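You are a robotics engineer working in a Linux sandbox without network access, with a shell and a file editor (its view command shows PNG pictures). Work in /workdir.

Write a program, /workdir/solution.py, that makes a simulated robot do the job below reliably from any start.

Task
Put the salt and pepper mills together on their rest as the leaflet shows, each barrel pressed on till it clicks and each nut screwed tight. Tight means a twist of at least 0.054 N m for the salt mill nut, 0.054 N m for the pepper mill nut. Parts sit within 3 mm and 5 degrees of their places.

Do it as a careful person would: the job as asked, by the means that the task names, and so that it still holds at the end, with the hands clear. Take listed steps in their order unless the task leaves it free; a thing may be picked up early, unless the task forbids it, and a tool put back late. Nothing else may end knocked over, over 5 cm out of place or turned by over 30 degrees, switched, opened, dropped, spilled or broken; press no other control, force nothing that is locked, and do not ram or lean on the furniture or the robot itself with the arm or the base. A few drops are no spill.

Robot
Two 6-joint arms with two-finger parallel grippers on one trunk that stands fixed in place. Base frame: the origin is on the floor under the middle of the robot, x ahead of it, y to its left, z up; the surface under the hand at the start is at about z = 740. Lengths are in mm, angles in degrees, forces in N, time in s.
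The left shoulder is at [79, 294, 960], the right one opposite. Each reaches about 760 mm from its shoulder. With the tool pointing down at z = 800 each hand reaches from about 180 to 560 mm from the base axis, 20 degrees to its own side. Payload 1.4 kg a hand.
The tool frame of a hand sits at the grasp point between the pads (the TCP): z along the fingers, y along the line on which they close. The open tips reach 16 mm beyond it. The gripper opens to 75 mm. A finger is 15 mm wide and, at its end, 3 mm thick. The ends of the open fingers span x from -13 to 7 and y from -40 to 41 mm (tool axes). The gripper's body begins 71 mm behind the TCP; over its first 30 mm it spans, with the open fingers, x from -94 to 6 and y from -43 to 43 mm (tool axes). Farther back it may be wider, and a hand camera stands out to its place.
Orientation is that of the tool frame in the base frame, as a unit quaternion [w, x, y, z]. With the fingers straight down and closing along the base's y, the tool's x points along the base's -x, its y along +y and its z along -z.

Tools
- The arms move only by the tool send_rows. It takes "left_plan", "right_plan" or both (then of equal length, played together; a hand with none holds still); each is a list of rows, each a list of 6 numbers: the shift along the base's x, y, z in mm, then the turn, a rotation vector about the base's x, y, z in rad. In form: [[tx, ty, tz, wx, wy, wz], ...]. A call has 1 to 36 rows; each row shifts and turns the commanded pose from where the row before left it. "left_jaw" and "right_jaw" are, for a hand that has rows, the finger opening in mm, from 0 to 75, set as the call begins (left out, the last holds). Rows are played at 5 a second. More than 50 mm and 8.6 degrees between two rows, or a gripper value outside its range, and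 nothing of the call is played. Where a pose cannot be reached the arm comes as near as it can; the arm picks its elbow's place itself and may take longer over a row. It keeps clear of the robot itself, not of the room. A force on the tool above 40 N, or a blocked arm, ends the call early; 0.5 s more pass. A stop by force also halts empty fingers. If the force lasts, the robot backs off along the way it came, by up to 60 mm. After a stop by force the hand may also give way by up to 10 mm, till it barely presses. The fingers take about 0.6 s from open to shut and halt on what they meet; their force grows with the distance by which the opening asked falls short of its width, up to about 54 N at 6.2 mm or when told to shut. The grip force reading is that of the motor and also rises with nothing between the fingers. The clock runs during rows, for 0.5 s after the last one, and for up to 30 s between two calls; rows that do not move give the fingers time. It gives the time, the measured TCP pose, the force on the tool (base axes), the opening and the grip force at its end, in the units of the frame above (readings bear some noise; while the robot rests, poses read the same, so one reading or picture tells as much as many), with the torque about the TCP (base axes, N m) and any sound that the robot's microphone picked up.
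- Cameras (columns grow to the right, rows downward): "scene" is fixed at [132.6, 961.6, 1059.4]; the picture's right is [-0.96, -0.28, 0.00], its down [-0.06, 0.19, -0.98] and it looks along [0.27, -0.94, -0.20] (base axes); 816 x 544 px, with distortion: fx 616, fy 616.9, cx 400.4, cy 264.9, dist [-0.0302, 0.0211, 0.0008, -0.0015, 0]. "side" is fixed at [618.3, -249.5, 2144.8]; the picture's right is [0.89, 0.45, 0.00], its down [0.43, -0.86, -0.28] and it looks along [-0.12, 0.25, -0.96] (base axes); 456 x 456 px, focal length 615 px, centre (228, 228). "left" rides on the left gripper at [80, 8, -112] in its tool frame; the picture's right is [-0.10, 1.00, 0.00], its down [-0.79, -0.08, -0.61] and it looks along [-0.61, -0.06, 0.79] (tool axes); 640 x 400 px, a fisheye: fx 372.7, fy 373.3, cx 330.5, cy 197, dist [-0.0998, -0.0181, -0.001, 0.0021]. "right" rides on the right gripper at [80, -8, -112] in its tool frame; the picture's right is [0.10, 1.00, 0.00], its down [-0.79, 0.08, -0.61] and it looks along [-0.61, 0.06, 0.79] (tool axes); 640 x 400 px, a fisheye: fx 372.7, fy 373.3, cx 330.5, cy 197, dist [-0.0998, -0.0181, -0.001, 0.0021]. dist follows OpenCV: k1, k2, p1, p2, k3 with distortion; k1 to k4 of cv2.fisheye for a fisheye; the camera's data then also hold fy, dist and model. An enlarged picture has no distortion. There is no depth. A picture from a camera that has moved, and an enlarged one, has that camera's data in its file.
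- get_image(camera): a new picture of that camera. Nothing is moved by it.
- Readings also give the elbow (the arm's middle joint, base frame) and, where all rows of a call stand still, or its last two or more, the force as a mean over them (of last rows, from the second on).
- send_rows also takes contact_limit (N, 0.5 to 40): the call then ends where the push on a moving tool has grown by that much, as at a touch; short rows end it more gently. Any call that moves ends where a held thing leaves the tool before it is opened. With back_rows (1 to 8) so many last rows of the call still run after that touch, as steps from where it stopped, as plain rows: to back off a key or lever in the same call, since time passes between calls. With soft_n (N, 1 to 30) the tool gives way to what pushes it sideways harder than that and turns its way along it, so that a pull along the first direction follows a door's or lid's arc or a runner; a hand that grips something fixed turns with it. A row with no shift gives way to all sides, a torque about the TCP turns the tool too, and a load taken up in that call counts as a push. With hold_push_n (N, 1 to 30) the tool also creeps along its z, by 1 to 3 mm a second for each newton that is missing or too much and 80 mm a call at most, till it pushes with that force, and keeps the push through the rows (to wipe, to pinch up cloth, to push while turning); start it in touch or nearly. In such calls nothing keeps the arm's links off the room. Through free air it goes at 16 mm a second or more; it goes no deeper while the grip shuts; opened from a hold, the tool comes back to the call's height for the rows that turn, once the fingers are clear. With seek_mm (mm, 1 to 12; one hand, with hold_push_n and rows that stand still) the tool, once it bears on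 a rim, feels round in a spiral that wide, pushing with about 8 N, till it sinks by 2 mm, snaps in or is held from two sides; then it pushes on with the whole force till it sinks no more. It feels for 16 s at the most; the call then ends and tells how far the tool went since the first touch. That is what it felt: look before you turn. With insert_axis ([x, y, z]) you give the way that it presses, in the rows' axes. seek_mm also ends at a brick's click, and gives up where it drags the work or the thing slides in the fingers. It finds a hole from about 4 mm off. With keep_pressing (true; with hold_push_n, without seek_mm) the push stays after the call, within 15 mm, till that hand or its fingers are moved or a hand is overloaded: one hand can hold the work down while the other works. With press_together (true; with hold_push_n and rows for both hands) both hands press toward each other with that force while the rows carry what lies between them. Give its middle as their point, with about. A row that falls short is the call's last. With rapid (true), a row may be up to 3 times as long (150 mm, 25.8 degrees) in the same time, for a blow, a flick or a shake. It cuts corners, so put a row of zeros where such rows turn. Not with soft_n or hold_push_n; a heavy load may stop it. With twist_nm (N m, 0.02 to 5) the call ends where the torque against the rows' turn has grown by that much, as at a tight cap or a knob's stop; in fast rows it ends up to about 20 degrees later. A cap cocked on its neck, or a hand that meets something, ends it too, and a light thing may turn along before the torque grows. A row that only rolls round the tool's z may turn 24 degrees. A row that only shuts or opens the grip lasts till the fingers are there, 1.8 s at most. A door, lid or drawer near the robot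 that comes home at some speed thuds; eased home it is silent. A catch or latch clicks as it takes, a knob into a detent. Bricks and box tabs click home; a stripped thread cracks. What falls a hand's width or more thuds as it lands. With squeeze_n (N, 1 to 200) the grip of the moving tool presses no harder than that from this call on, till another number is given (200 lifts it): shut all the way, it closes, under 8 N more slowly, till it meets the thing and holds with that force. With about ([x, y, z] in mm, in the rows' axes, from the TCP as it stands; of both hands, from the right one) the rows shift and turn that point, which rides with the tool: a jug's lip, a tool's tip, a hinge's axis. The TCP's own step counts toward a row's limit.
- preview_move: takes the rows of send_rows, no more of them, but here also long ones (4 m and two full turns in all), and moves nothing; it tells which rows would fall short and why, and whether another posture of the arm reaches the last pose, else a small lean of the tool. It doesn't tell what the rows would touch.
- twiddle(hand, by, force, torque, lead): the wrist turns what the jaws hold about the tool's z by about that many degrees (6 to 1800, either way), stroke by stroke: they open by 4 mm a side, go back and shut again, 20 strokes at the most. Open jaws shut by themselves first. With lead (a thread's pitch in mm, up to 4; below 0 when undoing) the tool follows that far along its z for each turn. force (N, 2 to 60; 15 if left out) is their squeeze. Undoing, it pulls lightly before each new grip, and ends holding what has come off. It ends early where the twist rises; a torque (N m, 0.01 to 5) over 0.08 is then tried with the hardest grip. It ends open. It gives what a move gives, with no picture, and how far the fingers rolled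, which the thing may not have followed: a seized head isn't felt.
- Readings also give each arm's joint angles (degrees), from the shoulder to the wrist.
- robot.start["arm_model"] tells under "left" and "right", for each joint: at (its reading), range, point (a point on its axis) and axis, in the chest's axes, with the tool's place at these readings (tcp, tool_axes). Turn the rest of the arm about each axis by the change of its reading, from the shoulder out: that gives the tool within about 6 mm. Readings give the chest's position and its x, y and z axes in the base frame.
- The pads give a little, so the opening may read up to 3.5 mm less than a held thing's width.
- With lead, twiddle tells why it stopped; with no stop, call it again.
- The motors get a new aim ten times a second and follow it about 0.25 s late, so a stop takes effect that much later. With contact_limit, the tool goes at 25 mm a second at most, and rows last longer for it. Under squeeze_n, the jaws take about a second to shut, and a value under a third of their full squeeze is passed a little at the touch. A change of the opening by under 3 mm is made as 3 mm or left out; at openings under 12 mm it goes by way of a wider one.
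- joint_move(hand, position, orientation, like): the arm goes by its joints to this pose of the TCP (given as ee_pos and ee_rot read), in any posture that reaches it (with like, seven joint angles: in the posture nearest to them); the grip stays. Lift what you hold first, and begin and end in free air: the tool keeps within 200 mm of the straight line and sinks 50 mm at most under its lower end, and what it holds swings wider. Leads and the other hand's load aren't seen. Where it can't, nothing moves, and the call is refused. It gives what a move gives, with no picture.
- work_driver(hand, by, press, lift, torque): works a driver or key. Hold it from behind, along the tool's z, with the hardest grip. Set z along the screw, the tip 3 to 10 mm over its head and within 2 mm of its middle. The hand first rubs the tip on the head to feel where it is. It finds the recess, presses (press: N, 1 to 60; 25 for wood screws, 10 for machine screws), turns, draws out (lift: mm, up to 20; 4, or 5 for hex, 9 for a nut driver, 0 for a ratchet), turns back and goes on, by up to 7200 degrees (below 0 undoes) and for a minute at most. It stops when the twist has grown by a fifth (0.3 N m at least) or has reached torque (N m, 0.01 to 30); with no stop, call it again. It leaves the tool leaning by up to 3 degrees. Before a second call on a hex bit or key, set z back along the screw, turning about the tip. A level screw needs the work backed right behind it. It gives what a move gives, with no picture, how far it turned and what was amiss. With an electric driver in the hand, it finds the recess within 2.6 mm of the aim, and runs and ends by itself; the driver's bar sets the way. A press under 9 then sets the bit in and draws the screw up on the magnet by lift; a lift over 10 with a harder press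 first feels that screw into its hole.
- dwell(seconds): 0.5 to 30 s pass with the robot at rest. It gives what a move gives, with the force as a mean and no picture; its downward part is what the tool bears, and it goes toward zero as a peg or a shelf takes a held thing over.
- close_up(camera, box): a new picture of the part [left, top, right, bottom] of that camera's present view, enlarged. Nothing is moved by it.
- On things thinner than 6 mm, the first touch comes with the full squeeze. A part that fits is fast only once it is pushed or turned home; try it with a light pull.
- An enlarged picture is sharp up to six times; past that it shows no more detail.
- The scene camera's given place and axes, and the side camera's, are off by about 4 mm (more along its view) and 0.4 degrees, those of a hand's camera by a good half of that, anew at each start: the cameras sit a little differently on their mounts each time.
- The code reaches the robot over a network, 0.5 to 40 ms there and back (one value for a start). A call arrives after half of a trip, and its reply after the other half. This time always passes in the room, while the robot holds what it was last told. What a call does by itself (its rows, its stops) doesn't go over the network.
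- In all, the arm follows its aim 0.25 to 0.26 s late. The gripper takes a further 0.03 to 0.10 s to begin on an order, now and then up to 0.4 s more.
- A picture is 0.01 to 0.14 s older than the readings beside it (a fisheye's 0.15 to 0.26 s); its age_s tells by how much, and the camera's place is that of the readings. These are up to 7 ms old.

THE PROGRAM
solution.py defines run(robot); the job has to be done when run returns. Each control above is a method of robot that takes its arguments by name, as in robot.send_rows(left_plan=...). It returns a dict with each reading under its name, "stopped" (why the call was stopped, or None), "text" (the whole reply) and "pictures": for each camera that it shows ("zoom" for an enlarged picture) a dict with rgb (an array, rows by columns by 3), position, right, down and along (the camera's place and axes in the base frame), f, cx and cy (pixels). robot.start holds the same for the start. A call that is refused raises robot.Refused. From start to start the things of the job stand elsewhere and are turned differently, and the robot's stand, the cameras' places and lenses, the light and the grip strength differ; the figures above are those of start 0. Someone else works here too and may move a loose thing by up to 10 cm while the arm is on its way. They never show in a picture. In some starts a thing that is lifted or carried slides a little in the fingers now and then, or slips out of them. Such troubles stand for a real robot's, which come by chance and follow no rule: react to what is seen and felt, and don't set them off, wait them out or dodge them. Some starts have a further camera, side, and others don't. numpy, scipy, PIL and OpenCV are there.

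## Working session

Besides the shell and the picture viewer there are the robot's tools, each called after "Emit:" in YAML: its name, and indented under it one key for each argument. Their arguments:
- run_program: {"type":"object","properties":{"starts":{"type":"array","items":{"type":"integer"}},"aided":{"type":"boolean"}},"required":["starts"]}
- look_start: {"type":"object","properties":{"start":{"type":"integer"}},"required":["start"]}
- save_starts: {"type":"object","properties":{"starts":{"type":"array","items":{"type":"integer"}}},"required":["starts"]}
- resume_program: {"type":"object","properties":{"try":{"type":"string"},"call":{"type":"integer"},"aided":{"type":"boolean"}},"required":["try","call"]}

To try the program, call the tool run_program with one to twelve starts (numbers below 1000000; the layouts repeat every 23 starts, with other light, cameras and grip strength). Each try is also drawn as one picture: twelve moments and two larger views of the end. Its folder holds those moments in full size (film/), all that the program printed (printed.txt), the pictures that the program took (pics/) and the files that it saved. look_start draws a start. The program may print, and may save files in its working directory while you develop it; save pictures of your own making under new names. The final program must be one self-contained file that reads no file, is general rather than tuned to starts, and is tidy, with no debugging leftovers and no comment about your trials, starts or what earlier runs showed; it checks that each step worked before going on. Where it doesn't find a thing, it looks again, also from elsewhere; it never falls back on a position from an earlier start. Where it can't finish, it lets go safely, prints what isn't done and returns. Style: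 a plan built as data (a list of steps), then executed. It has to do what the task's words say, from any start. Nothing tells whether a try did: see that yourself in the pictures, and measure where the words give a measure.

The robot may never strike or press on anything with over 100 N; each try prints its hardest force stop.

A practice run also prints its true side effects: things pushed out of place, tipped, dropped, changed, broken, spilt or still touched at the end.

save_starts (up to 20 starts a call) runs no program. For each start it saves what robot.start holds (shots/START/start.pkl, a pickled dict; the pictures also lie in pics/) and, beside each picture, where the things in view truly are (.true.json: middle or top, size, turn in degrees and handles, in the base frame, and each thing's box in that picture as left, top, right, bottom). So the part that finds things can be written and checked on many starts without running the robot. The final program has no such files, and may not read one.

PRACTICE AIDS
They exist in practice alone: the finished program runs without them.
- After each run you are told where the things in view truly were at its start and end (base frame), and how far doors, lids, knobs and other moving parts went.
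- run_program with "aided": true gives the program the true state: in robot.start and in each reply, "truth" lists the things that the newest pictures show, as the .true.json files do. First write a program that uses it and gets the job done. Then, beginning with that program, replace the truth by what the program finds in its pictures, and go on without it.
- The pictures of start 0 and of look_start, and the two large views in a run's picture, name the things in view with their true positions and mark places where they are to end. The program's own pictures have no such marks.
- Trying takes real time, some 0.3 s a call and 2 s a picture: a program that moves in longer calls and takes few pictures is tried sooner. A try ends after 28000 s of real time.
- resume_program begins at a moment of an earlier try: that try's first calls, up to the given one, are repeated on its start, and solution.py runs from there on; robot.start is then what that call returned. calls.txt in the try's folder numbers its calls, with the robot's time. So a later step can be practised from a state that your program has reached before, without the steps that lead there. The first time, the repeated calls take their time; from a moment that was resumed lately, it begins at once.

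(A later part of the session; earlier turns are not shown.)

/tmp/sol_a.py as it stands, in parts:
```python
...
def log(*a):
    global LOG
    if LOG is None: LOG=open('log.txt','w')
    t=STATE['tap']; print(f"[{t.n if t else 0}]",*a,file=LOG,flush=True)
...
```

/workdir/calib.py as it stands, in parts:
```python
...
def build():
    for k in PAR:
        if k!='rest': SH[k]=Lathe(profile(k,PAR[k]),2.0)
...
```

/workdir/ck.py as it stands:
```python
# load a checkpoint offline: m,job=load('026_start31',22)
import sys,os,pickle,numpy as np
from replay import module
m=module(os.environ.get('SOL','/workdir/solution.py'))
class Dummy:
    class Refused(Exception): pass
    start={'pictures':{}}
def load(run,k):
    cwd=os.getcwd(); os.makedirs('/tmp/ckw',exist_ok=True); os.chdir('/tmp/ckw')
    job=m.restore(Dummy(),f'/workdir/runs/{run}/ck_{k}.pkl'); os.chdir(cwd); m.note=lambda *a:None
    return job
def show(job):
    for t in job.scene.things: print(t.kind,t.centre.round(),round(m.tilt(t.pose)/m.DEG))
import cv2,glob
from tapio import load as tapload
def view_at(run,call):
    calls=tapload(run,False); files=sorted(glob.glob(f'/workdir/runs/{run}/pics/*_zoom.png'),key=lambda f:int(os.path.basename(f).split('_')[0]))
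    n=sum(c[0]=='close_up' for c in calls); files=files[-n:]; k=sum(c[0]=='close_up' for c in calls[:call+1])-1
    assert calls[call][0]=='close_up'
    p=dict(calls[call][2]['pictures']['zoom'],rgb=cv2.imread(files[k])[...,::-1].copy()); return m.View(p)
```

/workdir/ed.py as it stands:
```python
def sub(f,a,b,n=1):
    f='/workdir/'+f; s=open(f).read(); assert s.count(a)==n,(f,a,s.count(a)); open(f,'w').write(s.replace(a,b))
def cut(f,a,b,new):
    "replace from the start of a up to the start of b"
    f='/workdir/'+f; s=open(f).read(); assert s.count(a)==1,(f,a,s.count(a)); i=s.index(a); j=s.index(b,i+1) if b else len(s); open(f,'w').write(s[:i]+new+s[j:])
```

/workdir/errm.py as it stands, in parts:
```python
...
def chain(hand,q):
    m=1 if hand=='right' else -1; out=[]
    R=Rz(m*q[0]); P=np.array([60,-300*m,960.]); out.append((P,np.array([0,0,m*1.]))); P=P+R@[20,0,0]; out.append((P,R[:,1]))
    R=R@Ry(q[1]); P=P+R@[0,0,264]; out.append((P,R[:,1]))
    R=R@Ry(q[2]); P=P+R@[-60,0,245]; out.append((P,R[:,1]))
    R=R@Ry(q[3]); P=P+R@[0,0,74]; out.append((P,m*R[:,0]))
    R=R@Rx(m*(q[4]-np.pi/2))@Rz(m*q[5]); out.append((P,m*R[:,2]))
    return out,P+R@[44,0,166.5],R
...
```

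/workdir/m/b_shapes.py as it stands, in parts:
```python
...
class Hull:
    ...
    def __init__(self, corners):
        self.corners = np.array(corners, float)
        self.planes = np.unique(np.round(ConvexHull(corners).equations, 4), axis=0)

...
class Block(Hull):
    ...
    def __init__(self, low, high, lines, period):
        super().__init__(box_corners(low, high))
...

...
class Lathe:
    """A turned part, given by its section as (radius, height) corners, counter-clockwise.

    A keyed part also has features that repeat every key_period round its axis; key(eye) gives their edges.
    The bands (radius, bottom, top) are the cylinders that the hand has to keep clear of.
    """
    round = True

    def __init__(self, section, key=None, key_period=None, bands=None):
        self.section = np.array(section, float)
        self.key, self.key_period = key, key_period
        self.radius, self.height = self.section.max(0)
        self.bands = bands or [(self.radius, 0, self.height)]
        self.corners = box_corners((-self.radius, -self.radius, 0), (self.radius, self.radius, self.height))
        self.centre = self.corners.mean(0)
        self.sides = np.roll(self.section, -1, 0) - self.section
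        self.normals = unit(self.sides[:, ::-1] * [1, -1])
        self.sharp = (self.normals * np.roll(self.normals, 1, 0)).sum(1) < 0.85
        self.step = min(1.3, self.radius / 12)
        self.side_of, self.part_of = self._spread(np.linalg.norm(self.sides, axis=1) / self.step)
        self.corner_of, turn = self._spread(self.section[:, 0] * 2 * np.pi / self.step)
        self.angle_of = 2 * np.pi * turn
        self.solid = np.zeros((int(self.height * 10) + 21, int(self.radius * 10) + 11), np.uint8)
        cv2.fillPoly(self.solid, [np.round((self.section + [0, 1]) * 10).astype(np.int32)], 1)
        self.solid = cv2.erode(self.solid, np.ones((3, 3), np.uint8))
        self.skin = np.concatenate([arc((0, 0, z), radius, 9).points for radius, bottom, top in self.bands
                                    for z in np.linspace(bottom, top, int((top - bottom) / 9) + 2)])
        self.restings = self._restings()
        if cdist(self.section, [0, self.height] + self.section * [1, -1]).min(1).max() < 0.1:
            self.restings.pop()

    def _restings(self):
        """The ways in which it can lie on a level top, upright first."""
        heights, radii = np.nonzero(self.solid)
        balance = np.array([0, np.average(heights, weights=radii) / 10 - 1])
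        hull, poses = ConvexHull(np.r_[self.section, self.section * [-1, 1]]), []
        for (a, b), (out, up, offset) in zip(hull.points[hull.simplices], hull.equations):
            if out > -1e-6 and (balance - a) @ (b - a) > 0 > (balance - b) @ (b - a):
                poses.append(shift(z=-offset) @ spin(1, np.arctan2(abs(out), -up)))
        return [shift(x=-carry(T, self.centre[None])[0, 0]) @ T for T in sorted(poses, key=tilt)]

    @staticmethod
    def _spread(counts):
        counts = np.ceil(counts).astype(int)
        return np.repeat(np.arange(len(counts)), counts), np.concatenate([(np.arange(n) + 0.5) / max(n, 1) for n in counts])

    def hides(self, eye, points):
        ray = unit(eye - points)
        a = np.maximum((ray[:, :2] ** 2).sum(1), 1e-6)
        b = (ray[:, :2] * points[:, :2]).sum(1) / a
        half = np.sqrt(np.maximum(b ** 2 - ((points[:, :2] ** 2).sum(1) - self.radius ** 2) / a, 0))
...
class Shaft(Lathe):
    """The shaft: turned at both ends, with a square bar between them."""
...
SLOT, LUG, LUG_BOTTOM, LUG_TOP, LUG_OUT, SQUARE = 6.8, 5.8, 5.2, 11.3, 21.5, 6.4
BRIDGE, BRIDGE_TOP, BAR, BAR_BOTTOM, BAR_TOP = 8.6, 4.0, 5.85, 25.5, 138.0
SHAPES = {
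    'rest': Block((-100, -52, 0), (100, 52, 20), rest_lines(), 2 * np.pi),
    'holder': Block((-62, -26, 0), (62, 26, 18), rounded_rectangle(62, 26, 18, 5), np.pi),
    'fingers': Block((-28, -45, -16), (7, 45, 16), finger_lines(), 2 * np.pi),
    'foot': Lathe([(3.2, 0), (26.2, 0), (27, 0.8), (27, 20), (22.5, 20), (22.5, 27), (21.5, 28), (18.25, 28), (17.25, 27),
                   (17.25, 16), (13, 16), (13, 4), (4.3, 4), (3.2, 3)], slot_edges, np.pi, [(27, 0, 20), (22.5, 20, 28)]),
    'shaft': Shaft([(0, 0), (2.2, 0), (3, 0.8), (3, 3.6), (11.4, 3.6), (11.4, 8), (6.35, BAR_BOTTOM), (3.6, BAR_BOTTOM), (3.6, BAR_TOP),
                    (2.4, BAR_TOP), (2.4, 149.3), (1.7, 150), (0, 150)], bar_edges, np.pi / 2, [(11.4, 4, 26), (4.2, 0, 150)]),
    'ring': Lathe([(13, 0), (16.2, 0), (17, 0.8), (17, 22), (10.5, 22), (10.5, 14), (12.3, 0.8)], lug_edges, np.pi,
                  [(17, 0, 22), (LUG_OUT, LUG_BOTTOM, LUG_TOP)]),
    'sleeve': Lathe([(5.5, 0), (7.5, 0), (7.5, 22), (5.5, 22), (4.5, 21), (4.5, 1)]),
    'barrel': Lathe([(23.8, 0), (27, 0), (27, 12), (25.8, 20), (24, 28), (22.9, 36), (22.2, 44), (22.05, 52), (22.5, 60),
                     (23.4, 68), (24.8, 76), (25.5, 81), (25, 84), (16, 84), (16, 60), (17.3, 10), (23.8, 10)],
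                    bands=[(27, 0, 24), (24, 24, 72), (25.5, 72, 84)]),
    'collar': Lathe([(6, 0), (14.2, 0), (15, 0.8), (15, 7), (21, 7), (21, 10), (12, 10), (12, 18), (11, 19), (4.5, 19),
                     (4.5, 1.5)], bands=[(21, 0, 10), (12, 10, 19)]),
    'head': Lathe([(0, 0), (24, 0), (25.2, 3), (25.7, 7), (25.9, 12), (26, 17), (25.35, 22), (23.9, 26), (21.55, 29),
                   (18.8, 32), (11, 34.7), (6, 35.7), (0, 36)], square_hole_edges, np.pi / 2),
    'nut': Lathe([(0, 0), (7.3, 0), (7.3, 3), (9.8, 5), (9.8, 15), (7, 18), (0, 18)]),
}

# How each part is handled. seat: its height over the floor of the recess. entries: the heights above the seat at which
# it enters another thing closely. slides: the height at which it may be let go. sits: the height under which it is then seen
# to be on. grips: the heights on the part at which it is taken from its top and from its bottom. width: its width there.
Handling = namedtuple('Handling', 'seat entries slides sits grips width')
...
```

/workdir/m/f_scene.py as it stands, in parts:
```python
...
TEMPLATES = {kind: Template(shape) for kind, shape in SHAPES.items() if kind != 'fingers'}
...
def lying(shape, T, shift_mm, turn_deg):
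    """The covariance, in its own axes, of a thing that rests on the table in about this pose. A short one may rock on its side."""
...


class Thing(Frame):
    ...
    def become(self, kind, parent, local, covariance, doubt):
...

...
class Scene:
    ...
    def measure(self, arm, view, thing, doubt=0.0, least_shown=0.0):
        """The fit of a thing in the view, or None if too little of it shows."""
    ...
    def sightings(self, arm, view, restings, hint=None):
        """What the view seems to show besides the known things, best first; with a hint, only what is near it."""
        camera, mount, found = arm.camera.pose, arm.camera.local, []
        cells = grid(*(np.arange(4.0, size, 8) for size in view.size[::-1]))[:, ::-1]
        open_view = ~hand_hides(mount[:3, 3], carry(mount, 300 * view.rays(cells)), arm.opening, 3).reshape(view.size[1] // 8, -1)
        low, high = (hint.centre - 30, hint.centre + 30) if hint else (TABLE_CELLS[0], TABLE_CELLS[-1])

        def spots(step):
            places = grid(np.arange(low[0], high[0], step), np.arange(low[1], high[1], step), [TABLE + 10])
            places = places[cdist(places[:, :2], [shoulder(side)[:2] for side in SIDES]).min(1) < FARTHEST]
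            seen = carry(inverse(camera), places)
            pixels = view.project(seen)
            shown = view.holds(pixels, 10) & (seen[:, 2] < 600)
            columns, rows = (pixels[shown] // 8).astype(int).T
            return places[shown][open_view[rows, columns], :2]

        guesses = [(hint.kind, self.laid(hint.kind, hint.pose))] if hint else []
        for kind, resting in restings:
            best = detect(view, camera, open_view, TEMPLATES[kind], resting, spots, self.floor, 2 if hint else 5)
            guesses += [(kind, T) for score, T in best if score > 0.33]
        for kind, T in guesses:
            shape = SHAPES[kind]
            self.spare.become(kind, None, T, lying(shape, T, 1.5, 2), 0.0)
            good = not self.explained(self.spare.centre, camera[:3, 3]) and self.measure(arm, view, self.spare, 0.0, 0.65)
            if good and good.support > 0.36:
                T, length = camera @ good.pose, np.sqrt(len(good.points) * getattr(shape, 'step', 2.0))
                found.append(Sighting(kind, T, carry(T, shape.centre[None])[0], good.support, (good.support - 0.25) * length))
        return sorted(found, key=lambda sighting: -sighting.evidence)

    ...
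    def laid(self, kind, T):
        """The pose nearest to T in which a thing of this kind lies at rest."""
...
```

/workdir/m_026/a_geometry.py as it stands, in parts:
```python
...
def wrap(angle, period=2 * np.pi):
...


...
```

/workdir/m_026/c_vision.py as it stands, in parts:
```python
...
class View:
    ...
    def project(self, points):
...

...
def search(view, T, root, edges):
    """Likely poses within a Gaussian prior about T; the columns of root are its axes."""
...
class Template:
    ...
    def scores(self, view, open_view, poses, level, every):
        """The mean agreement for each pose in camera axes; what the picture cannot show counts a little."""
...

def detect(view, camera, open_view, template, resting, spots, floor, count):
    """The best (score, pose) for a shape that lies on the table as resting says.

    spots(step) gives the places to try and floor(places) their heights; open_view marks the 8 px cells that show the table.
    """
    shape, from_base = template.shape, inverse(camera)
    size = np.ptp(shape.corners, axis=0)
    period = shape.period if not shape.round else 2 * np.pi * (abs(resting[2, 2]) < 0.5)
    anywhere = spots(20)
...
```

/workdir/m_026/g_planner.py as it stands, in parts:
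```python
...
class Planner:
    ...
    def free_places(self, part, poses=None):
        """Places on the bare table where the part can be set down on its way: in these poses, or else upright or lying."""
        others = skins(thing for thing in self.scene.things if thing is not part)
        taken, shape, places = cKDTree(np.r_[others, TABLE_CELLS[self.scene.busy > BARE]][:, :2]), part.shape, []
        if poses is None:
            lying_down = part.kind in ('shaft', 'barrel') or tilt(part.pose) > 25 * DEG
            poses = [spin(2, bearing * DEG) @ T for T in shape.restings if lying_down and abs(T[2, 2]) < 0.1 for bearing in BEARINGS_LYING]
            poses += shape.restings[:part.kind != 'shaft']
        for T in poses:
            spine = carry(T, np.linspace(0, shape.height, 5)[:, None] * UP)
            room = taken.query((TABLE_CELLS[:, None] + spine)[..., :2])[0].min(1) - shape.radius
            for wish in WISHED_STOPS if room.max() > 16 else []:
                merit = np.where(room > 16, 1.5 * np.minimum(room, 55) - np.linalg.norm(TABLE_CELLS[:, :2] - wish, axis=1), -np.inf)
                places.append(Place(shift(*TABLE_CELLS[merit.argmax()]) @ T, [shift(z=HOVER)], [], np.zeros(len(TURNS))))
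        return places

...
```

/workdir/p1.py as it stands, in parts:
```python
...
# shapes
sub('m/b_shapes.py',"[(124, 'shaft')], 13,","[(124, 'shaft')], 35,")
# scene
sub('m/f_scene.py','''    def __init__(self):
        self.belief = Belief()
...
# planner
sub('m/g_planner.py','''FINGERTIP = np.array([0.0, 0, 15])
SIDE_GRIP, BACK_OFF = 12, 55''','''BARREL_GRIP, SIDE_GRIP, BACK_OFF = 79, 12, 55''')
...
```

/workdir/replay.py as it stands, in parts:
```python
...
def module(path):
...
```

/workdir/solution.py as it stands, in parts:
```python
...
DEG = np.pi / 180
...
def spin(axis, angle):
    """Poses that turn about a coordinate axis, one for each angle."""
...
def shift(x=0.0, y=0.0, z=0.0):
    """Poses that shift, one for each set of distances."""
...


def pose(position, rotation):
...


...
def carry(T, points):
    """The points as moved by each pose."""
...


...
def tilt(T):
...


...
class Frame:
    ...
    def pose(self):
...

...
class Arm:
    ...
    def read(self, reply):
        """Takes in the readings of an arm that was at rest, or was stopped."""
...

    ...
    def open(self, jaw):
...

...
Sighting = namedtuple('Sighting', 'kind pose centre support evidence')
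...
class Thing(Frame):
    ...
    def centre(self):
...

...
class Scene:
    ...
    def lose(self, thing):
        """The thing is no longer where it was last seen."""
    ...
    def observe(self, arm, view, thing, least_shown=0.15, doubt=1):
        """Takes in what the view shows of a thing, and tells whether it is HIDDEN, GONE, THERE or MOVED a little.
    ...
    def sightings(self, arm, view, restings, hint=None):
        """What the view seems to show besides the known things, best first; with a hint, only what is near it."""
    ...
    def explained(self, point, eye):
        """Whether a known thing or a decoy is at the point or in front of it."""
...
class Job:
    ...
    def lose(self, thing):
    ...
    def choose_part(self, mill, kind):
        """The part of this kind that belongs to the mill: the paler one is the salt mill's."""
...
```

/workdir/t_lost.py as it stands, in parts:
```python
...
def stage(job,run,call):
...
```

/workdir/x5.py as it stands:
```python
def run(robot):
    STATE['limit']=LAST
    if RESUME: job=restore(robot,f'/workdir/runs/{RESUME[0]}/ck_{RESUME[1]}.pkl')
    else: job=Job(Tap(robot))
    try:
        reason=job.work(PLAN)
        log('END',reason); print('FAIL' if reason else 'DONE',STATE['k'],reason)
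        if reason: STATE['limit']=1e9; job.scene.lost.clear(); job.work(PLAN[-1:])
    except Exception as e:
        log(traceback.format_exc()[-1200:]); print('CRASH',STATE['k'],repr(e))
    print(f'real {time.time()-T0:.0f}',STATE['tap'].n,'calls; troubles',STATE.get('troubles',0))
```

View /workdir/pics/m.png

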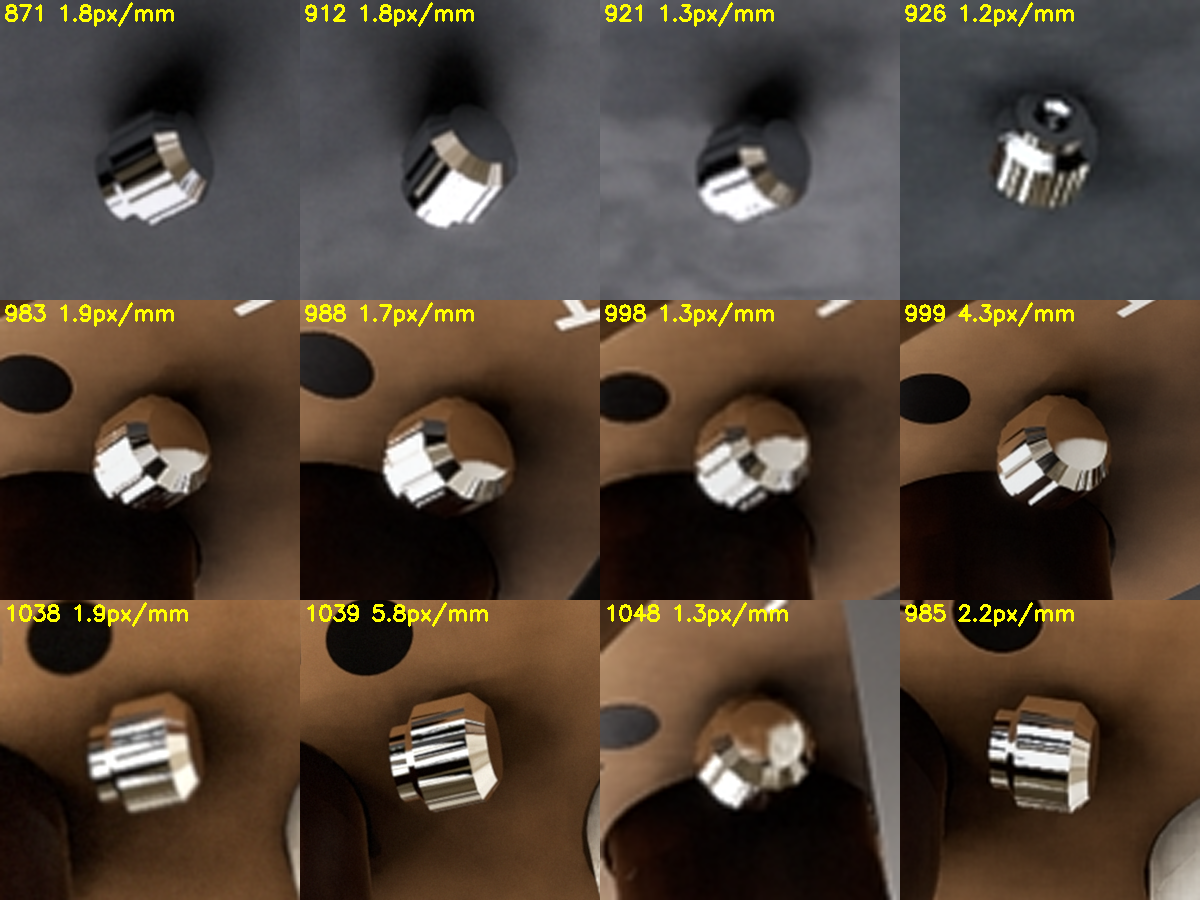

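```bash
cd /workdir; python3 - <<'E'
from ed import *
f='m/b_shapes.py'
sub(f,'''    A keyed part also has features''','''    It can lie at rest with its axis at each of the tilts, in degrees.
    A keyed part also has features''')
sub(f,"def __init__(self, section, key=None, key_period=None, bands=None):","def __init__(self, section, tilts, key=None, key_period=None, bands=None):")
cut(f,"        self.restings = self._restings()\n","    @staticmethod\n    def _spread",'''        self.restings = [self._resting(angle * DEG) for angle in tilts]

    def _resting(self, angle):
        lowest = ((self.section - [0, self.height / 2]) @ [-np.sin(angle), np.cos(angle)]).min()
        return shift(z=-lowest) @ spin(1, angle) @ shift(*-self.centre)

''')
cut(f,"    'foot': Lathe(","}\n\n# How each part",'''    'foot': Lathe([(3.2, 0), (26.2, 0), (27, 0.8), (27, 20), (22.5, 20), (22.5, 27), (21.5, 28), (18.25, 28), (17.25, 27),
                   (17.25, 16), (13, 16), (13, 4), (4.3, 4), (3.2, 3)], (0, 90, 180), slot_edges, np.pi, [(27, 0, 20), (22.5, 20, 28)]),
    'shaft': Shaft([(0, 0), (2.2, 0), (3, 0.8), (3, 3.6), (11.4, 3.6), (11.4, 8), (6.35, BAR_BOTTOM), (3.6, BAR_BOTTOM), (3.6, BAR_TOP),
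                    (2.4, BAR_TOP), (2.4, 149.3), (1.7, 150), (0, 150)], (0, 93.5), bar_edges, np.pi / 2, [(11.4, 4, 26), (4.2, 0, 150)]),
    'ring': Lathe([(13, 0), (16.2, 0), (17, 0.8), (17, 22), (10.5, 22), (10.5, 14), (12.3, 0.8)], (0, 90, 180), lug_edges, np.pi,
                  [(17, 0, 22), (LUG_OUT, LUG_BOTTOM, LUG_TOP)]),
    'sleeve': Lathe([(5.5, 0), (7.5, 0), (7.5, 22), (5.5, 22), (4.5, 21), (4.5, 1)], (0, 90)),
    'barrel': Lathe([(23.8, 0), (27, 0), (27, 12), (25.8, 20), (24, 28), (22.9, 36), (22.2, 44), (22.05, 52), (22.5, 60),
                     (23.4, 68), (24.8, 76), (25.5, 81), (25, 84), (16, 84), (16, 60), (17.3, 10), (23.8, 10)], (0, 91.2, 180),
                    bands=[(27, 0, 24), (24, 24, 72), (25.5, 72, 84)]),
    'collar': Lathe([(6, 0), (14.2, 0), (15, 0.8), (15, 7), (21, 7), (21, 10), (12, 10), (12, 18), (11, 19), (4.5, 19),
                     (4.5, 1.5)], (0, 90, 180), bands=[(21, 0, 10), (12, 10, 19)]),
    'head': Lathe([(0, 0), (24, 0), (25.2, 3), (25.7, 7), (25.9, 12), (26, 17), (25.35, 22), (23.9, 26), (21.55, 29),
                   (18.8, 32), (11, 34.7), (6, 35.7), (0, 36)], (0, 92, 110, 180), square_hole_edges, np.pi / 2),
    'nut': Lathe([(0, 0), (7.3, 0), (7.3, 3), (9.8, 5), (9.8, 15), (7, 18), (0, 18)], (0, 82, 180)),
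''')
sub('m/g_planner.py',"abs(T[2, 2]) < 0.1 for bearing","abs(T[2, 2]) < 0.2 for bearing")
E
cat > /tmp/t0.py <<'E'
from replay import module
import numpy as np,os
np.set_printoptions(precision=2,suppress=True,linewidth=200)
os.system('cp solution.py /tmp/old_sol.py; python3 build.py x5.py 9000')
a=module('/tmp/old_sol.py'); b=module('/workdir/solution.py')
for k in a.PARTS:
    for m in (a,b): print(k,[(round(m.tilt(R)/m.DEG,1),m.carry(R,m.SHAPES[k].centre[None])[0].round(1).tolist(),R[0,2].round(1)) for R in m.SHAPES[k].restings])
E
python3 - < /tmp/t0.py | sed 's/np.float64//g'; cat > /tmp/t.py <<'E'
from t_lost import *
import time
for run,ks,P in (('026_start30',(871,912,921,926),(316,23,750)),('026_start28',(983,985,988,998,999,1038,1039,1048),(461,74,770))):
    job=load(run,19); sc=job.scene; nut=job.choose_part(job.mills['salt'],'nut'); sc.lose(nut); sc.decoys=[]
    for k in ks:
        arm,v=stage(job,run,k)
        for t in sc.things:
            if t.kind in('rest','holder'): sc.observe(arm,v,t,0.6)
        rest=[('nut',R) for R in m.SHAPES['nut'].restings]
        rivals=rest+[u for u in m.USUAL_RESTINGS if u[0] not in('nut','holder')]
        t0=time.time(); S=sc.sightings(arm,v,rest); t1=time.time()-t0
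        print(run[-2:],k,f'{t1:.1f}s wide',[(round(m.tilt(s.pose)/m.DEG),round(float(s.support),2),'*' if np.hypot(*(s.centre[:2]-P[:2]))<22 else s.centre[:2].round().tolist()) for s in S])
        h=m.Sighting('nut',m.shift(P[0],P[1],740),np.array(P,float),.5,1)
        S=sc.sightings(arm,v,rivals,h)
        print('      near',[(s.kind,round(m.tilt(s.pose)/m.DEG),round(np.degrees(np.arctan2(s.pose[1,2],s.pose[0,2]))),round(float(s.support),2),round(float(s.evidence),1),s.centre.round().tolist()) for s in S[:3]])
E
OMP_NUM_THREADS=1 python3 - < /tmp/t.py; python3 trk.py 026_start30 "salt mill nut" | tail -3;  python3 trk.py 026_start28 "salt mill nut" | tail -3
```

```text
2657 lines
foot [((0.0), [0.0, 0.0, 14.0], (0.0)), ((90.0), [0.0, 0.0, 27.0], (1.0)), ((122.7), [0.0, 0.0, 26.0], (0.8)), ((180.0), [0.0, 0.0, 14.0], (0.0))]
foot [((0.0), [0.0, 0.0, 14.0], (0.0)), ((90.0), [0.0, 0.0, 27.0], (1.0)), ((180.0), [0.0, 0.0, 14.0], (0.0))]
shaft [((0.0), [0.0, 0.0, 75.0], (0.0)), ((93.4), [0.0, 0.0, 7.4], (1.0)), ((180.0), [0.0, 0.0, 75.0], (0.0))]
shaft [((0.0), [0.0, 0.0, 75.0], (0.0)), ((93.5), [0.0, 0.0, 7.4], (1.0))]
ring [((0.0), [0.0, 0.0, 11.0], (0.0)), ((90.0), [0.0, 0.0, 17.0], (1.0)), ((180.0), [0.0, 0.0, 11.0], (0.0))]
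ring [((0.0), [0.0, 0.0, 11.0], (0.0)), ((90.0), [0.0, 0.0, 17.0], (1.0)), ((180.0), [0.0, 0.0, 11.0], (0.0))]
sleeve [((0.0), [0.0, 0.0, 11.0], (0.0)), ((90.0), [0.0, 0.0, 7.5], (1.0))]
sleeve [((0.0), [0.0, 0.0, 11.0], (0.0)), ((90.0), [0.0, 0.0, 7.5], (1.0))]
barrel [((0.0), [0.0, 0.0, 42.0], (0.0)), ((91.2), [0.0, 0.0, 26.3], (1.0)), ((180.0), [0.0, 0.0, 42.0], (0.0))]
barrel [((0.0), [0.0, 0.0, 42.0], (0.0)), ((91.2), [0.0, 0.0, 26.4], (1.0)), ((180.0), [0.0, 0.0, 42.0], (0.0))]
collar [((0.0), [0.0, 0.0, 9.5], (0.0)), ((90.0), [0.0, 0.0, 21.0], (1.0)), ((180.0), [0.0, 0.0, 9.5], (0.0))]
collar [((0.0), [0.0, 0.0, 9.5], (0.0)), ((90.0), [0.0, 0.0, 21.0], (1.0)), ((180.0), [0.0, 0.0, 9.5], (0.0))]
head [((0.0), [0.0, 0.0, 18.0], (0.0)), ((88.9), [0.0, 0.0, 26.0], (1.0)), ((97.4), [0.0, 0.0, 25.7], (1.0)), ((109.9), [0.0, 0.0, 25.2], (0.9)), ((177.1), [0.0, 0.0, 18.0], (0.0))]
head [((0.0), [0.0, 0.0, 18.0], (0.0)), ((92.0), [0.0, 0.0, 25.9], (1.0)), ((110.0), [0.0, 0.0, 25.2], (0.9)), ((180.0), [0.0, 0.0, 18.0], (0.0))]
nut [((0.0), [0.0, 0.0, 9.0], (0.0)), ((63.4), [0.0, 0.0, 10.6], (0.9)), ((90.0), [0.0, 0.0, 9.8], (1.0)), ((133.0), [0.0, 0.0, 11.3], (0.7)), ((180.0), [0.0, 0.0, 9.0], (0.0))]
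nut [((0.0), [0.0, 0.0, 9.0], (0.0)), ((82.0), [0.0, 0.0, 10.3], (1.0)), ((180.0), [0.0, 0.0, 9.0], (0.0))]
30 871 0.8s wide []
      near []
30 912 1.0s wide []
      near []
30 921 0.9s wide []
      near []
30 926 0.8s wide []
      near [('nut', 95, -121, 0.48, 2.7, [319.0, 26.0, 747.0])]
28 983 1.1s wide [(1, 0.4, '*')]
      near [('nut', 81, 106, 0.58, 3.9, [461.0, 74.0, 771.0]), ('nut', 90, 135, 0.39, 1.7, [440.0, 61.0, 771.0]), ('nut', 0, 72, 0.4, 1.7, [459.0, 76.0, 771.0])]
28 985 1.1s wide [(180, 0.37, [429.0, 57.0])]
      near [('nut', 74, -177, 0.37, 1.4, [439.0, 58.0, 773.0]), ('nut', 180, 28, 0.36, 1.3, [429.0, 57.0, 768.0])]
28 988 1.1s wide [(0, 0.41, '*')]
      near [('nut', 82, 106, 0.61, 4.1, [461.0, 74.0, 771.0]), ('nut', 0, 49, 0.43, 2.1, [459.0, 76.0, 772.0]), ('nut', 1, 44, 0.42, 2.0, [459.0, 75.0, 771.0])]
28 998 0.9s wide [(1, 0.46, '*')]
      near [('nut', 81, 104, 0.53, 3.3, [463.0, 73.0, 769.0]), ('nut', 1, 139, 0.43, 2.1, [460.0, 75.0, 770.0]), ('nut', 1, 129, 0.43, 2.1, [460.0, 74.0, 770.0])]
28 999 0.5s wide []
      near [('nut', 81, 106, 0.59, 4.0, [460.0, 75.0, 771.0])]
28 1038 0.9s wide [(87, 0.44, [752.0, 60.0]), (88, 0.41, [742.0, 60.0]), (180, 0.38, [432.0, 59.0])]
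      near [('nut', 74, 12, 0.47, 2.6, [457.0, 73.0, 774.0]), ('nut', 1, 163, 0.36, 1.3, [460.0, 73.0, 770.0]), ('nut', 180, 179, 0.36, 1.2, [432.0, 59.0, 766.0])]
28 1039 0.3s wide []
      near []
28 1048 0.9s wide [(0, 0.41, '*'), (179, 0.37, '*')]
      near [('nut', 82, 104, 0.5, 2.9, [461.0, 74.0, 770.0]), ('nut', 1, 179, 0.44, 2.1, [461.0, 74.0, 768.0]), ('nut', 0, 117, 0.4, 1.7, [459.0, 76.0, 770.0])]
833->834 [488.0, 27.0, 913.0] -114.0 1
835->836 [313.0, 26.0, 750.0] 151.0 90
836->837 [316.0, 23.0, 750.0] 159.0 82
962->963 [490.0, 133.0, 913.0] -121.0 1
964->965 [488.0, 132.0, 913.0] 149.0 1
966->967 [461.0, 80.0, 770.0] 17.0 82
```

```bash
cd /workdir; cat > /tmp/t.py <<'E'
from t_lost import *
import time
ims=[]
for run,ks,P in (('026_start30',(871,912,921,926),(316,23,750)),('026_start28',(983,985,988,998,999,1038,1039,1048),(461,74,770))):
    job=load(run,19); sc=job.scene; nut=job.choose_part(job.mills['salt'],'nut'); sc.lose(nut); sc.decoys=[]; S=m.SHAPES['nut']
    for k in ks:
        arm,v=stage(job,run,k)
        for t in sc.things:
            if t.kind in('rest','holder'): sc.observe(arm,v,t,0.6)
        out=[]
        for b in range(0,360,15):
            T=m.shift(P[0],P[1],P[2]-10)@m.spin(2,b*m.DEG)@S.restings[1]
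            sc.spare.become('nut',None,T,m.lying(S,T,4,6),0.0); F=sc.measure(arm,v,sc.spare)
            if F: W=arm.camera.pose@F.pose; out.append((round(float(F.support),2),round(np.degrees(np.arctan2(W[1,2],W[0,2]))),round(m.tilt(W)/m.DEG),m.carry(W,S.centre[None])[0].round().tolist(),F))
        out.sort(key=lambda o:-o[0]); F=out[0][4]
        sc_=[round(float(m.TEMPLATES['nut'].scores(v,np.ones((81,81),bool),F.pose[None],l,1)[0]),2) for l in (1,2,3)]
        print(k,[o[:4] for o in out[:1]],'rival',next((o[:3] for o in out if abs(m.wrap((o[1]-out[0][1])*m.DEG))>.6),None),'template',sc_,'floor',round(float(v.floor),3))
        u=v.project(m.carry(F.pose,S.centre[None]))[0].round().astype(int); r=int(v.f/F.pose[2,3]*22)
        im=cv2.copyMakeBorder(v.rgb[...,::-1],400,400,400,400,0)[u[1]+400-r:u[1]+400+r,u[0]+400-r:u[0]+400+r]
        im=cv2.resize(im,(300,300),interpolation=cv2.INTER_CUBIC)
        for p in (v.project(m.carry(F.pose,F.points))+.5-u+r)*150/r: cv2.circle(im,tuple(p.astype(int).tolist()),1,(0,255,0),-1)
        cv2.putText(im,f'{k} {F.support:.2f}',(4,20),0,.7,(0,255,255),2); ims.append(im)
cv2.imwrite('pics/m.png',np.vstack([np.hstack(ims[i:i+4]) for i in (0,4,8)]))
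E
OMP_NUM_THREADS=1 python3 - < /tmp/t.py
```

```text
871 [(0.48, 60, 82, [319.0, 19.0, 749.0])] rival (0.36, -145, 68) template [0.29, 0.25, 0.24] floor 0.011
912 [(0.5, 61, 82, [318.0, 19.0, 749.0])] rival (0.34, -31, 85) template [0.39, 0.34, 0.26] floor 0.012
921 [(0.43, 58, 82, [318.0, 19.0, 749.0])] rival (0.35, 140, 74) template [0.34, 0.26, 0.2] floor 0.01
926 [(0.47, -123, 95, [319.0, 24.0, 748.0])] rival (0.41, 28, 85) template [0.4, 0.35, 0.24] floor 0.012
983 [(0.58, 105, 81, [462.0, 74.0, 770.0])] rival (0.39, -79, 87) template [0.5, 0.42, 0.38] floor 0.011
985 [(0.6, 106, 82, [461.0, 73.0, 771.0])] rival (0.43, -84, 85) template [0.42, 0.36, 0.26] floor 0.011
988 [(0.63, 106, 81, [461.0, 74.0, 771.0])] rival (0.42, -77, 85) template [0.53, 0.42, 0.35] floor 0.009
998 [(0.55, 104, 81, [463.0, 73.0, 769.0])] rival (0.38, -95, 90) template [0.44, 0.35, 0.27] floor 0.009
999 [(0.57, 106, 81, [461.0, 75.0, 771.0])] rival (0.29, -178, 84) template [0.52, 0.47, 0.37] floor 0.012
1038 [(0.56, 105, 82, [460.0, 73.0, 772.0])] rival (0.4, 11, 89) template [0.4, 0.35, 0.28] floor 0.016
1039 [(0.61, 106, 81, [462.0, 73.0, 769.0])] rival (0.35, 10, 77) template [0.52, 0.43, 0.35] floor 0.015
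1048 [(0.53, 104, 82, [461.0, 74.0, 770.0])] rival (0.4, -80, 88) template [0.47, 0.45, 0.36] floor 0.009
```

View /workdir/pics/m.png

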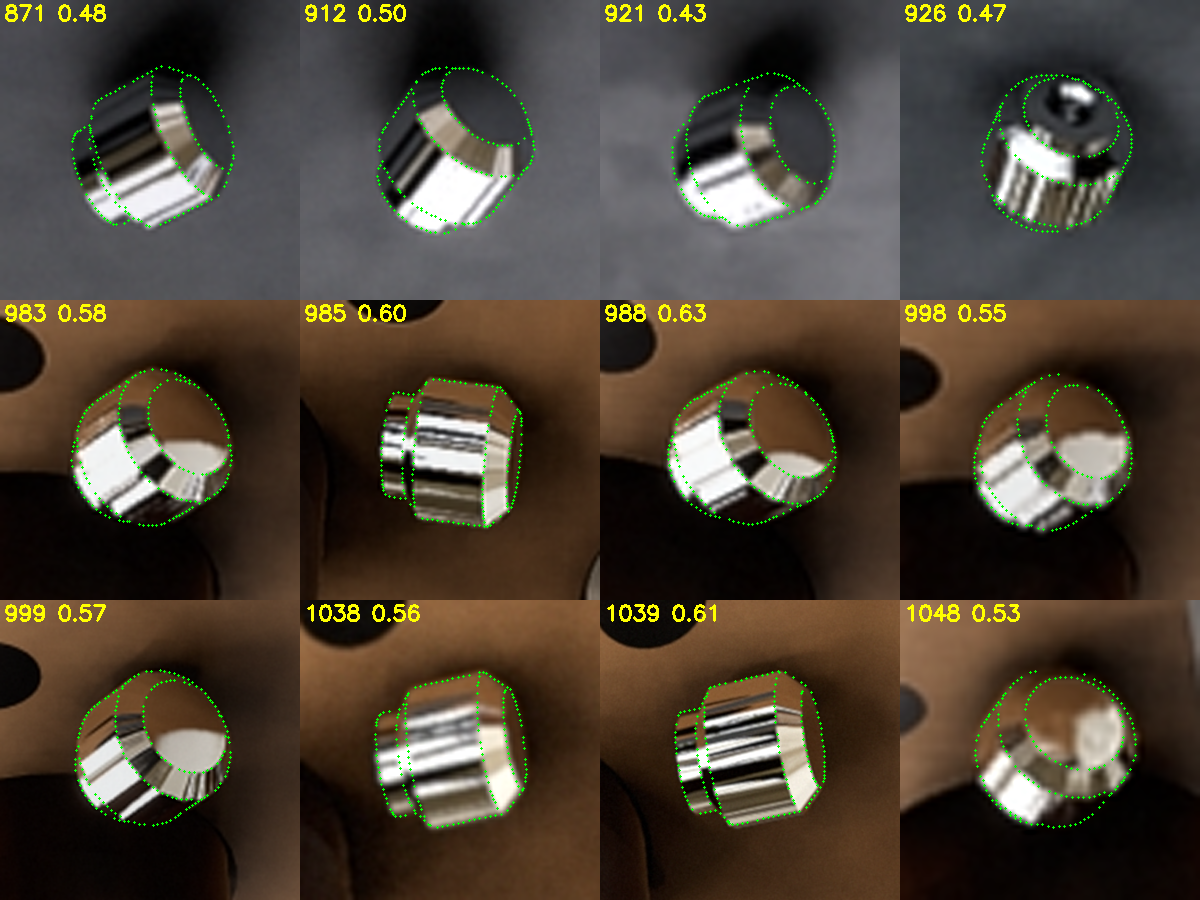

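```bash
cd /workdir; cat > /tmp/t.py <<'E'
from t_lost import *
import time
src=open('/workdir/solution.py').read()
for run,ks,P in (('026_start30',(871,912,921,926),(316,23,750)),('026_start28',(983,985,988,998,1038,1048),(461,74,770))):
    job=load(run,19); sc=job.scene; nut=job.choose_part(job.mills['salt'],'nut'); sc.lose(nut); sc.decoys=[]; S=m.SHAPES['nut']
    for k in ks:
        arm,v=stage(job,run,k)
        for t in sc.things:
            if t.kind in('rest','holder'): sc.observe(arm,v,t,0.6)
        d=m.detect; res=[]
        def det(*a):
            r=d(*a[:-1],16)
            for i,(s,T) in enumerate(r):
                c=m.carry(T,S.centre[None])[0]
                if sc.explained(c,arm.camera.pose[:3,3]): continue
                sc.spare.become('nut',None,T,m.lying(S,T,1.5,2),0.0); F=sc.measure(arm,v,sc.spare,0.,.65)
                if F and s>.2: res.append((np.hypot(*(c[:2]-P[:2]))<15,sc.busy[m.cdist(m.TABLE_CELLS,[c]).argmin()]>m.BARE,round(m.tilt(a[4])/m.DEG),i,round(float(s),2),round(float(F.support),2),c.round().astype(int).tolist()))
            return []
        m.detect=det; t0=time.time(); sc.sightings(arm,v,[('nut',R) for R in S.restings]); m.detect=d
        print(k,f'{time.time()-t0:.1f}s','TRUE',[r[2:6] for r in res if r[0]],'print',sum(r[1] for r in res),'bare',sum(not r[1] and not r[0] for r in res),sorted([r[4:] for r in res if not r[0] and not r[1]],key=lambda r:-r[1])[:4])
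E
OMP_NUM_THREADS=1 python3 - < /tmp/t.py
```

```text
871 1.8s TRUE [(0, 0, 0.38, 0.35), (82, 2, 0.35, 0.29), (82, 9, 0.31, 0.22), (180, 1, 0.34, 0.33)] print 0 bare 36 [(0.31, 0.29, [497, -14, 770]), (0.34, 0.28, [506, -19, 770]), (0.31, 0.28, [441, 43, 770]), (0.3, 0.28, [431, 63, 769])]
912 2.0s TRUE [(0, 2, 0.39, 0.32), (82, 1, 0.4, 0.34), (180, 5, 0.35, 0.28)] print 0 bare 43 [(0.39, 0.38, [444, -45, 770]), (0.31, 0.35, [426, 35, 750]), (0.4, 0.34, [212, -314, 749]), (0.4, 0.33, [210, -316, 749])]
921 1.6s TRUE [(0, 1, 0.36, 0.28), (180, 4, 0.33, 0.25)] print 0 bare 30 [(0.35, 0.32, [433, 71, 769]), (0.35, 0.29, [436, 69, 769]), (0.3, 0.29, [420, -119, 749]), (0.33, 0.28, [345, -153, 749])]
926 1.6s TRUE [(0, 0, 0.35, 0.26), (82, 1, 0.43, 0.42), (180, 0, 0.34, 0.28)] print 0 bare 26 [(0.32, 0.37, [430, -68, 769]), (0.25, 0.36, [435, 33, 769]), (0.3, 0.35, [433, -66, 769]), (0.32, 0.35, [460, 38, 770])]
983 1.6s TRUE [(0, 1, 0.45, 0.4), (180, 2, 0.38, 0.25)] print 6 bare 14 [(0.34, 0.36, [428, 73, 769]), (0.36, 0.35, [429, 166, 769]), (0.38, 0.34, [430, 165, 769]), (0.33, 0.33, [428, 73, 769])]
985 1.9s TRUE [(0, 0, 0.43, 0.3), (0, 8, 0.32, 0.33), (180, 0, 0.43, 0.35), (180, 10, 0.31, 0.27)] print 7 bare 19 [(0.39, 0.37, [429, 57, 769]), (0.38, 0.34, [428, 57, 769]), (0.3, 0.34, [429, 149, 769]), (0.34, 0.33, [430, 150, 769])]
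988 2.2s TRUE [(0, 1, 0.46, 0.41), (82, 15, 0.36, 0.31), (180, 5, 0.35, 0.33), (180, 11, 0.3, 0.25)] print 13 bare 27 [(0.46, 0.4, [440, 61, 770]), (0.37, 0.35, [478, 180, 770]), (0.4, 0.34, [723, 210, 750]), (0.36, 0.34, [431, 72, 769])]
998 1.6s TRUE [(0, 0, 0.47, 0.46), (0, 14, 0.29, 0.22), (180, 0, 0.45, 0.32)] print 2 bare 19 [(0.33, 0.37, [426, 75, 769]), (0.31, 0.32, [427, 169, 769]), (0.38, 0.32, [427, 169, 769]), (0.35, 0.32, [426, 75, 769])]
1038 1.9s TRUE [(0, 0, 0.48, 0.36), (0, 2, 0.31, 0.31), (0, 14, 0.26, 0.28), (82, 4, 0.47, 0.45), (180, 0, 0.42, 0.33), (180, 2, 0.33, 0.28)] print 9 bare 19 [(0.39, 0.38, [431, 59, 769]), (0.4, 0.35, [430, 59, 769]), (0.29, 0.28, [433, 152, 769]), (0.32, 0.25, [433, 152, 769])]
1048 1.7s TRUE [(0, 0, 0.41, 0.41), (82, 0, 0.43, 0.35), (180, 0, 0.39, 0.37)] print 2 bare 34 [(0.32, 0.34, [447, 95, 769]), (0.34, 0.33, [287, -46, 749]), (0.35, 0.3, [303, -45, 749]), (0.33, 0.3, [373, -71, 749])]
```

```bash
cd /workdir; python3 - <<'E'
from ed import *
f='m/f_scene.py'
cut(f,"        guesses = [(hint.kind, self.laid","            shape = SHAPES[kind]\n            self.spare.become",'''        def guesses(kind, resting):
            """A nut on its side mirrors the table and shows little outline, so each spot of its size is tried at all bearings."""
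            if kind == 'nut' and abs(resting[2, 2]) < 0.5:
                return [(kind, T @ turn @ resting) for _, T in guesses(kind, np.eye(4)) for turn in spin(2, np.arange(0, 360, 20) * DEG)]
            best = detect(view, camera, open_view, TEMPLATES[kind], resting, spots, self.floor, 2 if hint else 5)
            return [(kind, T) for score, T in best if score > 0.33]

        hinted = [(hint.kind, self.laid(hint.kind, hint.pose))] if hint else []
        for kind, T in itertools.chain(hinted, *(guesses(*way) for way in restings)):
''')
E
python3 build.py x5.py 9000; cat > /tmp/t.py <<'E'
from t_lost import *
import time
def fmt(S): return [(s.kind,round(m.tilt(s.pose)/m.DEG),round(np.degrees(np.arctan2(s.pose[1,2],s.pose[0,2]))),round(float(s.support),2),s.centre.round().astype(int).tolist()) for s in S]
for run,ks,P in (('026_start30',(871,912,921,926),(316,23,750)),('026_start28',(983,985,988,998,999,1038,1039,1048),(461,74,770))):
    job=load(run,19); sc=job.scene; nut=job.choose_part(job.mills['salt'],'nut'); sc.lose(nut); sc.decoys=[]
    for k in ks:
        arm,v=stage(job,run,k)
        for t in sc.things:
            if t.kind in('rest','holder'): sc.observe(arm,v,t,0.6)
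        rest=[('nut',R) for R in m.SHAPES['nut'].restings]
        rivals=rest+[u for u in m.USUAL_RESTINGS if u[0] not in('nut','holder')]
        t0=time.time(); S=sc.sightings(arm,v,rest); t1=time.time()-t0
        near=[s for s in S if np.hypot(*(s.centre[:2]-P[:2]))<15]; far=[s for s in S if np.hypot(*(s.centre[:2]-P[:2]))>=15]
        print(run[-2:],k,f'{t1:.1f}s wide',fmt(near[:1]),'false',fmt(far[:2]))
        h=near[0] if near else m.Sighting('nut',m.shift(P[0],P[1],740),np.array(P,float),.5,1)
        print('      near',fmt(sc.sightings(arm,v,rivals,h)[:1]))
E
OMP_NUM_THREADS=1 python3 - < /tmp/t.py
```

```text
2661 lines
30 871 1.7s wide [('nut', 82, 61, 0.46, [319, 19, 749])] false []
      near [('nut', 82, 62, 0.46, [319, 19, 749])]
30 912 2.6s wide [('nut', 82, 62, 0.47, [318, 19, 749])] false []
      near [('nut', 82, 62, 0.48, [318, 19, 749])]
30 921 2.0s wide [] false []
      near [('nut', 83, 60, 0.47, [319, 16, 748])]
30 926 0.6s wide [('nut', 83, -136, 0.45, [318, 22, 750])] false []
      near [('nut', 85, -135, 0.47, [318, 23, 749])]
28 983 2.1s wide [('nut', 81, 105, 0.58, [462, 74, 770])] false []
      near [('nut', 81, 106, 0.59, [461, 74, 771])]
28 985 2.7s wide [('nut', 82, 106, 0.6, [461, 73, 771])] false [('nut', 180, 43, 0.37, [429, 57, 768])]
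      near [('nut', 82, 106, 0.6, [461, 73, 771])]
28 988 1.9s wide [('nut', 81, 106, 0.62, [461, 74, 771])] false [('nut', 78, -123, 0.37, [781, 165, 756])]
      near [('nut', 82, 106, 0.62, [461, 74, 771])]
28 998 1.5s wide [('nut', 81, 104, 0.55, [463, 73, 769])] false []
      near [('nut', 81, 104, 0.55, [463, 73, 769])]
28 999 0.9s wide [('nut', 81, 106, 0.58, [460, 75, 771])] false []
      near [('nut', 81, 106, 0.59, [461, 75, 771])]
28 1038 1.5s wide [('nut', 81, 105, 0.57, [460, 73, 772])] false [('nut', 180, 170, 0.38, [432, 59, 766])]
      near [('nut', 81, 105, 0.57, [460, 73, 772])]
28 1039 1.1s wide [('nut', 81, 106, 0.61, [462, 73, 769])] false []
      near [('nut', 81, 106, 0.61, [462, 73, 769])]
28 1048 0.9s wide [('nut', 83, 104, 0.52, [461, 74, 770])] false []
      near [('nut', 83, 104, 0.52, [461, 74, 770])]
```

```bash
cd /workdir; python3 - <<'E'
import re,glob,ast,collections
for f in sorted(glob.glob('runs/026_start*/log.txt')+glob.glob('runs/023_start*/log.txt')):
    out=[]; n=collections.Counter(); L=[]
    for l in open(f):
        m=re.search(r'THING (\w+) \[(.*?)\] .*sup (\[.*?\]) tone',l)
        if m: s=sorted(ast.literal_eval(m.group(3)),reverse=True); n[m.group(1)]+=1; L.append((m.group(1),m.group(2),s))
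    for k,p,s in L:
        if k!='shaft' and (len(s)<2 or s[1]<0.47 or s[0]<0.56 or n[k]>2): out.append(f"{k}{'*'*(n[k]>2)}({','.join(x.split('.')[0] for x in p.split()[:2])}){s[:4]}")
    print(f.split('/')[1][1:3],f.split('/')[1][9:],' '.join(out))
E
```

```text
23 1 
23 10 
23 11 foot(453,277)[0.43, 0.43, 0.42, 0.39] head*(362,195)[0.97, 0.95, 0.94, 0.93] head*(475,370)[0.49, 0.49, 0.46, 0.45] head*(493,132)[0.43, 0.21, 0.09, 0.06] head*(473,-349)[0.65, 0.42, 0.22, 0.09] nut*(283,54)[0.64, 0.63, 0.59, 0.58] nut*(413,-218)[0.56, 0.54, 0.53, 0.52] nut*(791,185)[0.43, 0.33, 0.08, 0.08] nut*(835,248)[0.43, 0.15, 0.11, 0.03]
23 12 foot(337,-125)[0.69] nut*(355,123)[0.68, 0.66] nut*(801,195)[0.48, 0.44, 0.18, 0.05] nut*(435,-92)[0.62, 0.54]
23 14 nut*(554,-390)[0.57, 0.56, 0.56] nut*(801,198)[0.47, 0.44, 0.16, 0.09] nut*(584,388)[0.76, 0.75, 0.7, 0.62]
23 15 foot(328,183)[0.67] head(327,86)[0.91] head(276,399)[0.63] nut*(352,-189)[0.59] nut*(496,476)[0.67, 0.6] nut*(835,386)[0.59, 0.22] nut*(808,295)[0.54, 0.38] ring(230,-72)[0.73]
23 16 collar(390,-536)[0.67]
23 17 foot(352,376)[0.65]
23 20 foot(278,338)[0.63] head(355,210)[0.84] nut*(600,404)[0.63, 0.61, 0.53] nut*(814,298)[0.43, 0.35, 0.34] nut*(379,-105)[0.58, 0.52]
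23 21 nut*(533,347)[0.67, 0.67, 0.66, 0.66] nut*(683,-239)[0.53, 0.49, 0.49, 0.46] nut*(821,194)[0.41] nut*(843,297)[0.79] nut*(843,333)[0.66]
23 22 
23 6 barrel(337,108)[0.94] nut*(811,228)[0.5, 0.33, 0.08, 0.02] nut*(589,-11)[0.57, 0.56, 0.55, 0.55] nut*(442,281)[0.68, 0.63]
26 23 barrel*(792,211)[0.58, 0.41, 0.12, 0.11] barrel*(511,284)[0.84, 0.69, 0.67] barrel*(453,-214)[0.75, 0.73] collar(747,-197)[0.69] nut(297,165)[0.62]
26 25 foot(332,209)[0.63, 0.44]
26 26 nut*(788,200)[0.45, 0.44, 0.17, 0.06] nut*(524,230)[0.67, 0.67, 0.66] nut*(551,-32)[0.6, 0.57, 0.55, 0.52]
26 27 nut*(817,97)[0.53, 0.37, 0.27, 0.07] nut*(639,-105)[0.7, 0.68, 0.67, 0.66] nut*(422,-417)[0.59, 0.52, 0.45, 0.23] nut*(793,118)[0.49, 0.02, 0.01]
26 28 collar(347,390)[0.82] holder(257,-448)[0.89]
26 30 holder(546,439)[0.65] nut*(802,131)[0.46, 0.46, 0.2, 0.12] nut*(583,255)[0.68, 0.64, 0.61, 0.6] nut*(818,166)[0.54, 0.33, 0.03] nut*(382,-137)[0.63, 0.53] ring(214,157)[0.88]
26 31 foot(296,451)[0.72] nut*(344,-177)[0.64, 0.58, 0.47] nut*(839,324)[0.54] nut*(839,359)[0.66] ring(328,130)[0.71]
26 32 foot(273,-95)[0.79] holder(784,-430)[0.74] nut*(678,-6)[0.58, 0.55, 0.53, 0.52] nut*(567,469)[0.61] nut*(813,297)[0.56, 0.39] ring(408,202)[0.82]
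26 36 foot(266,174)[0.6] nut*(506,59)[0.64, 0.54, 0.54, 0.52] nut*(815,109)[0.52, 0.35, 0.28, 0.03] nut*(428,-349)[0.56, 0.56]
26 41 collar(278,74)[0.79]
26 42 barrel(753,-178)[0.69] barrel(345,321)[0.9] foot(307,-151)[0.67] ring(315,-61)[0.76] sleeve(301,142)[0.87]
26 44 foot(385,288)[0.6, 0.45, 0.42] nut*(817,224)[0.53, 0.46, 0.06, 0.03] nut*(535,343)[0.58, 0.57, 0.56] nut*(677,-245)[0.59, 0.57, 0.57]
```

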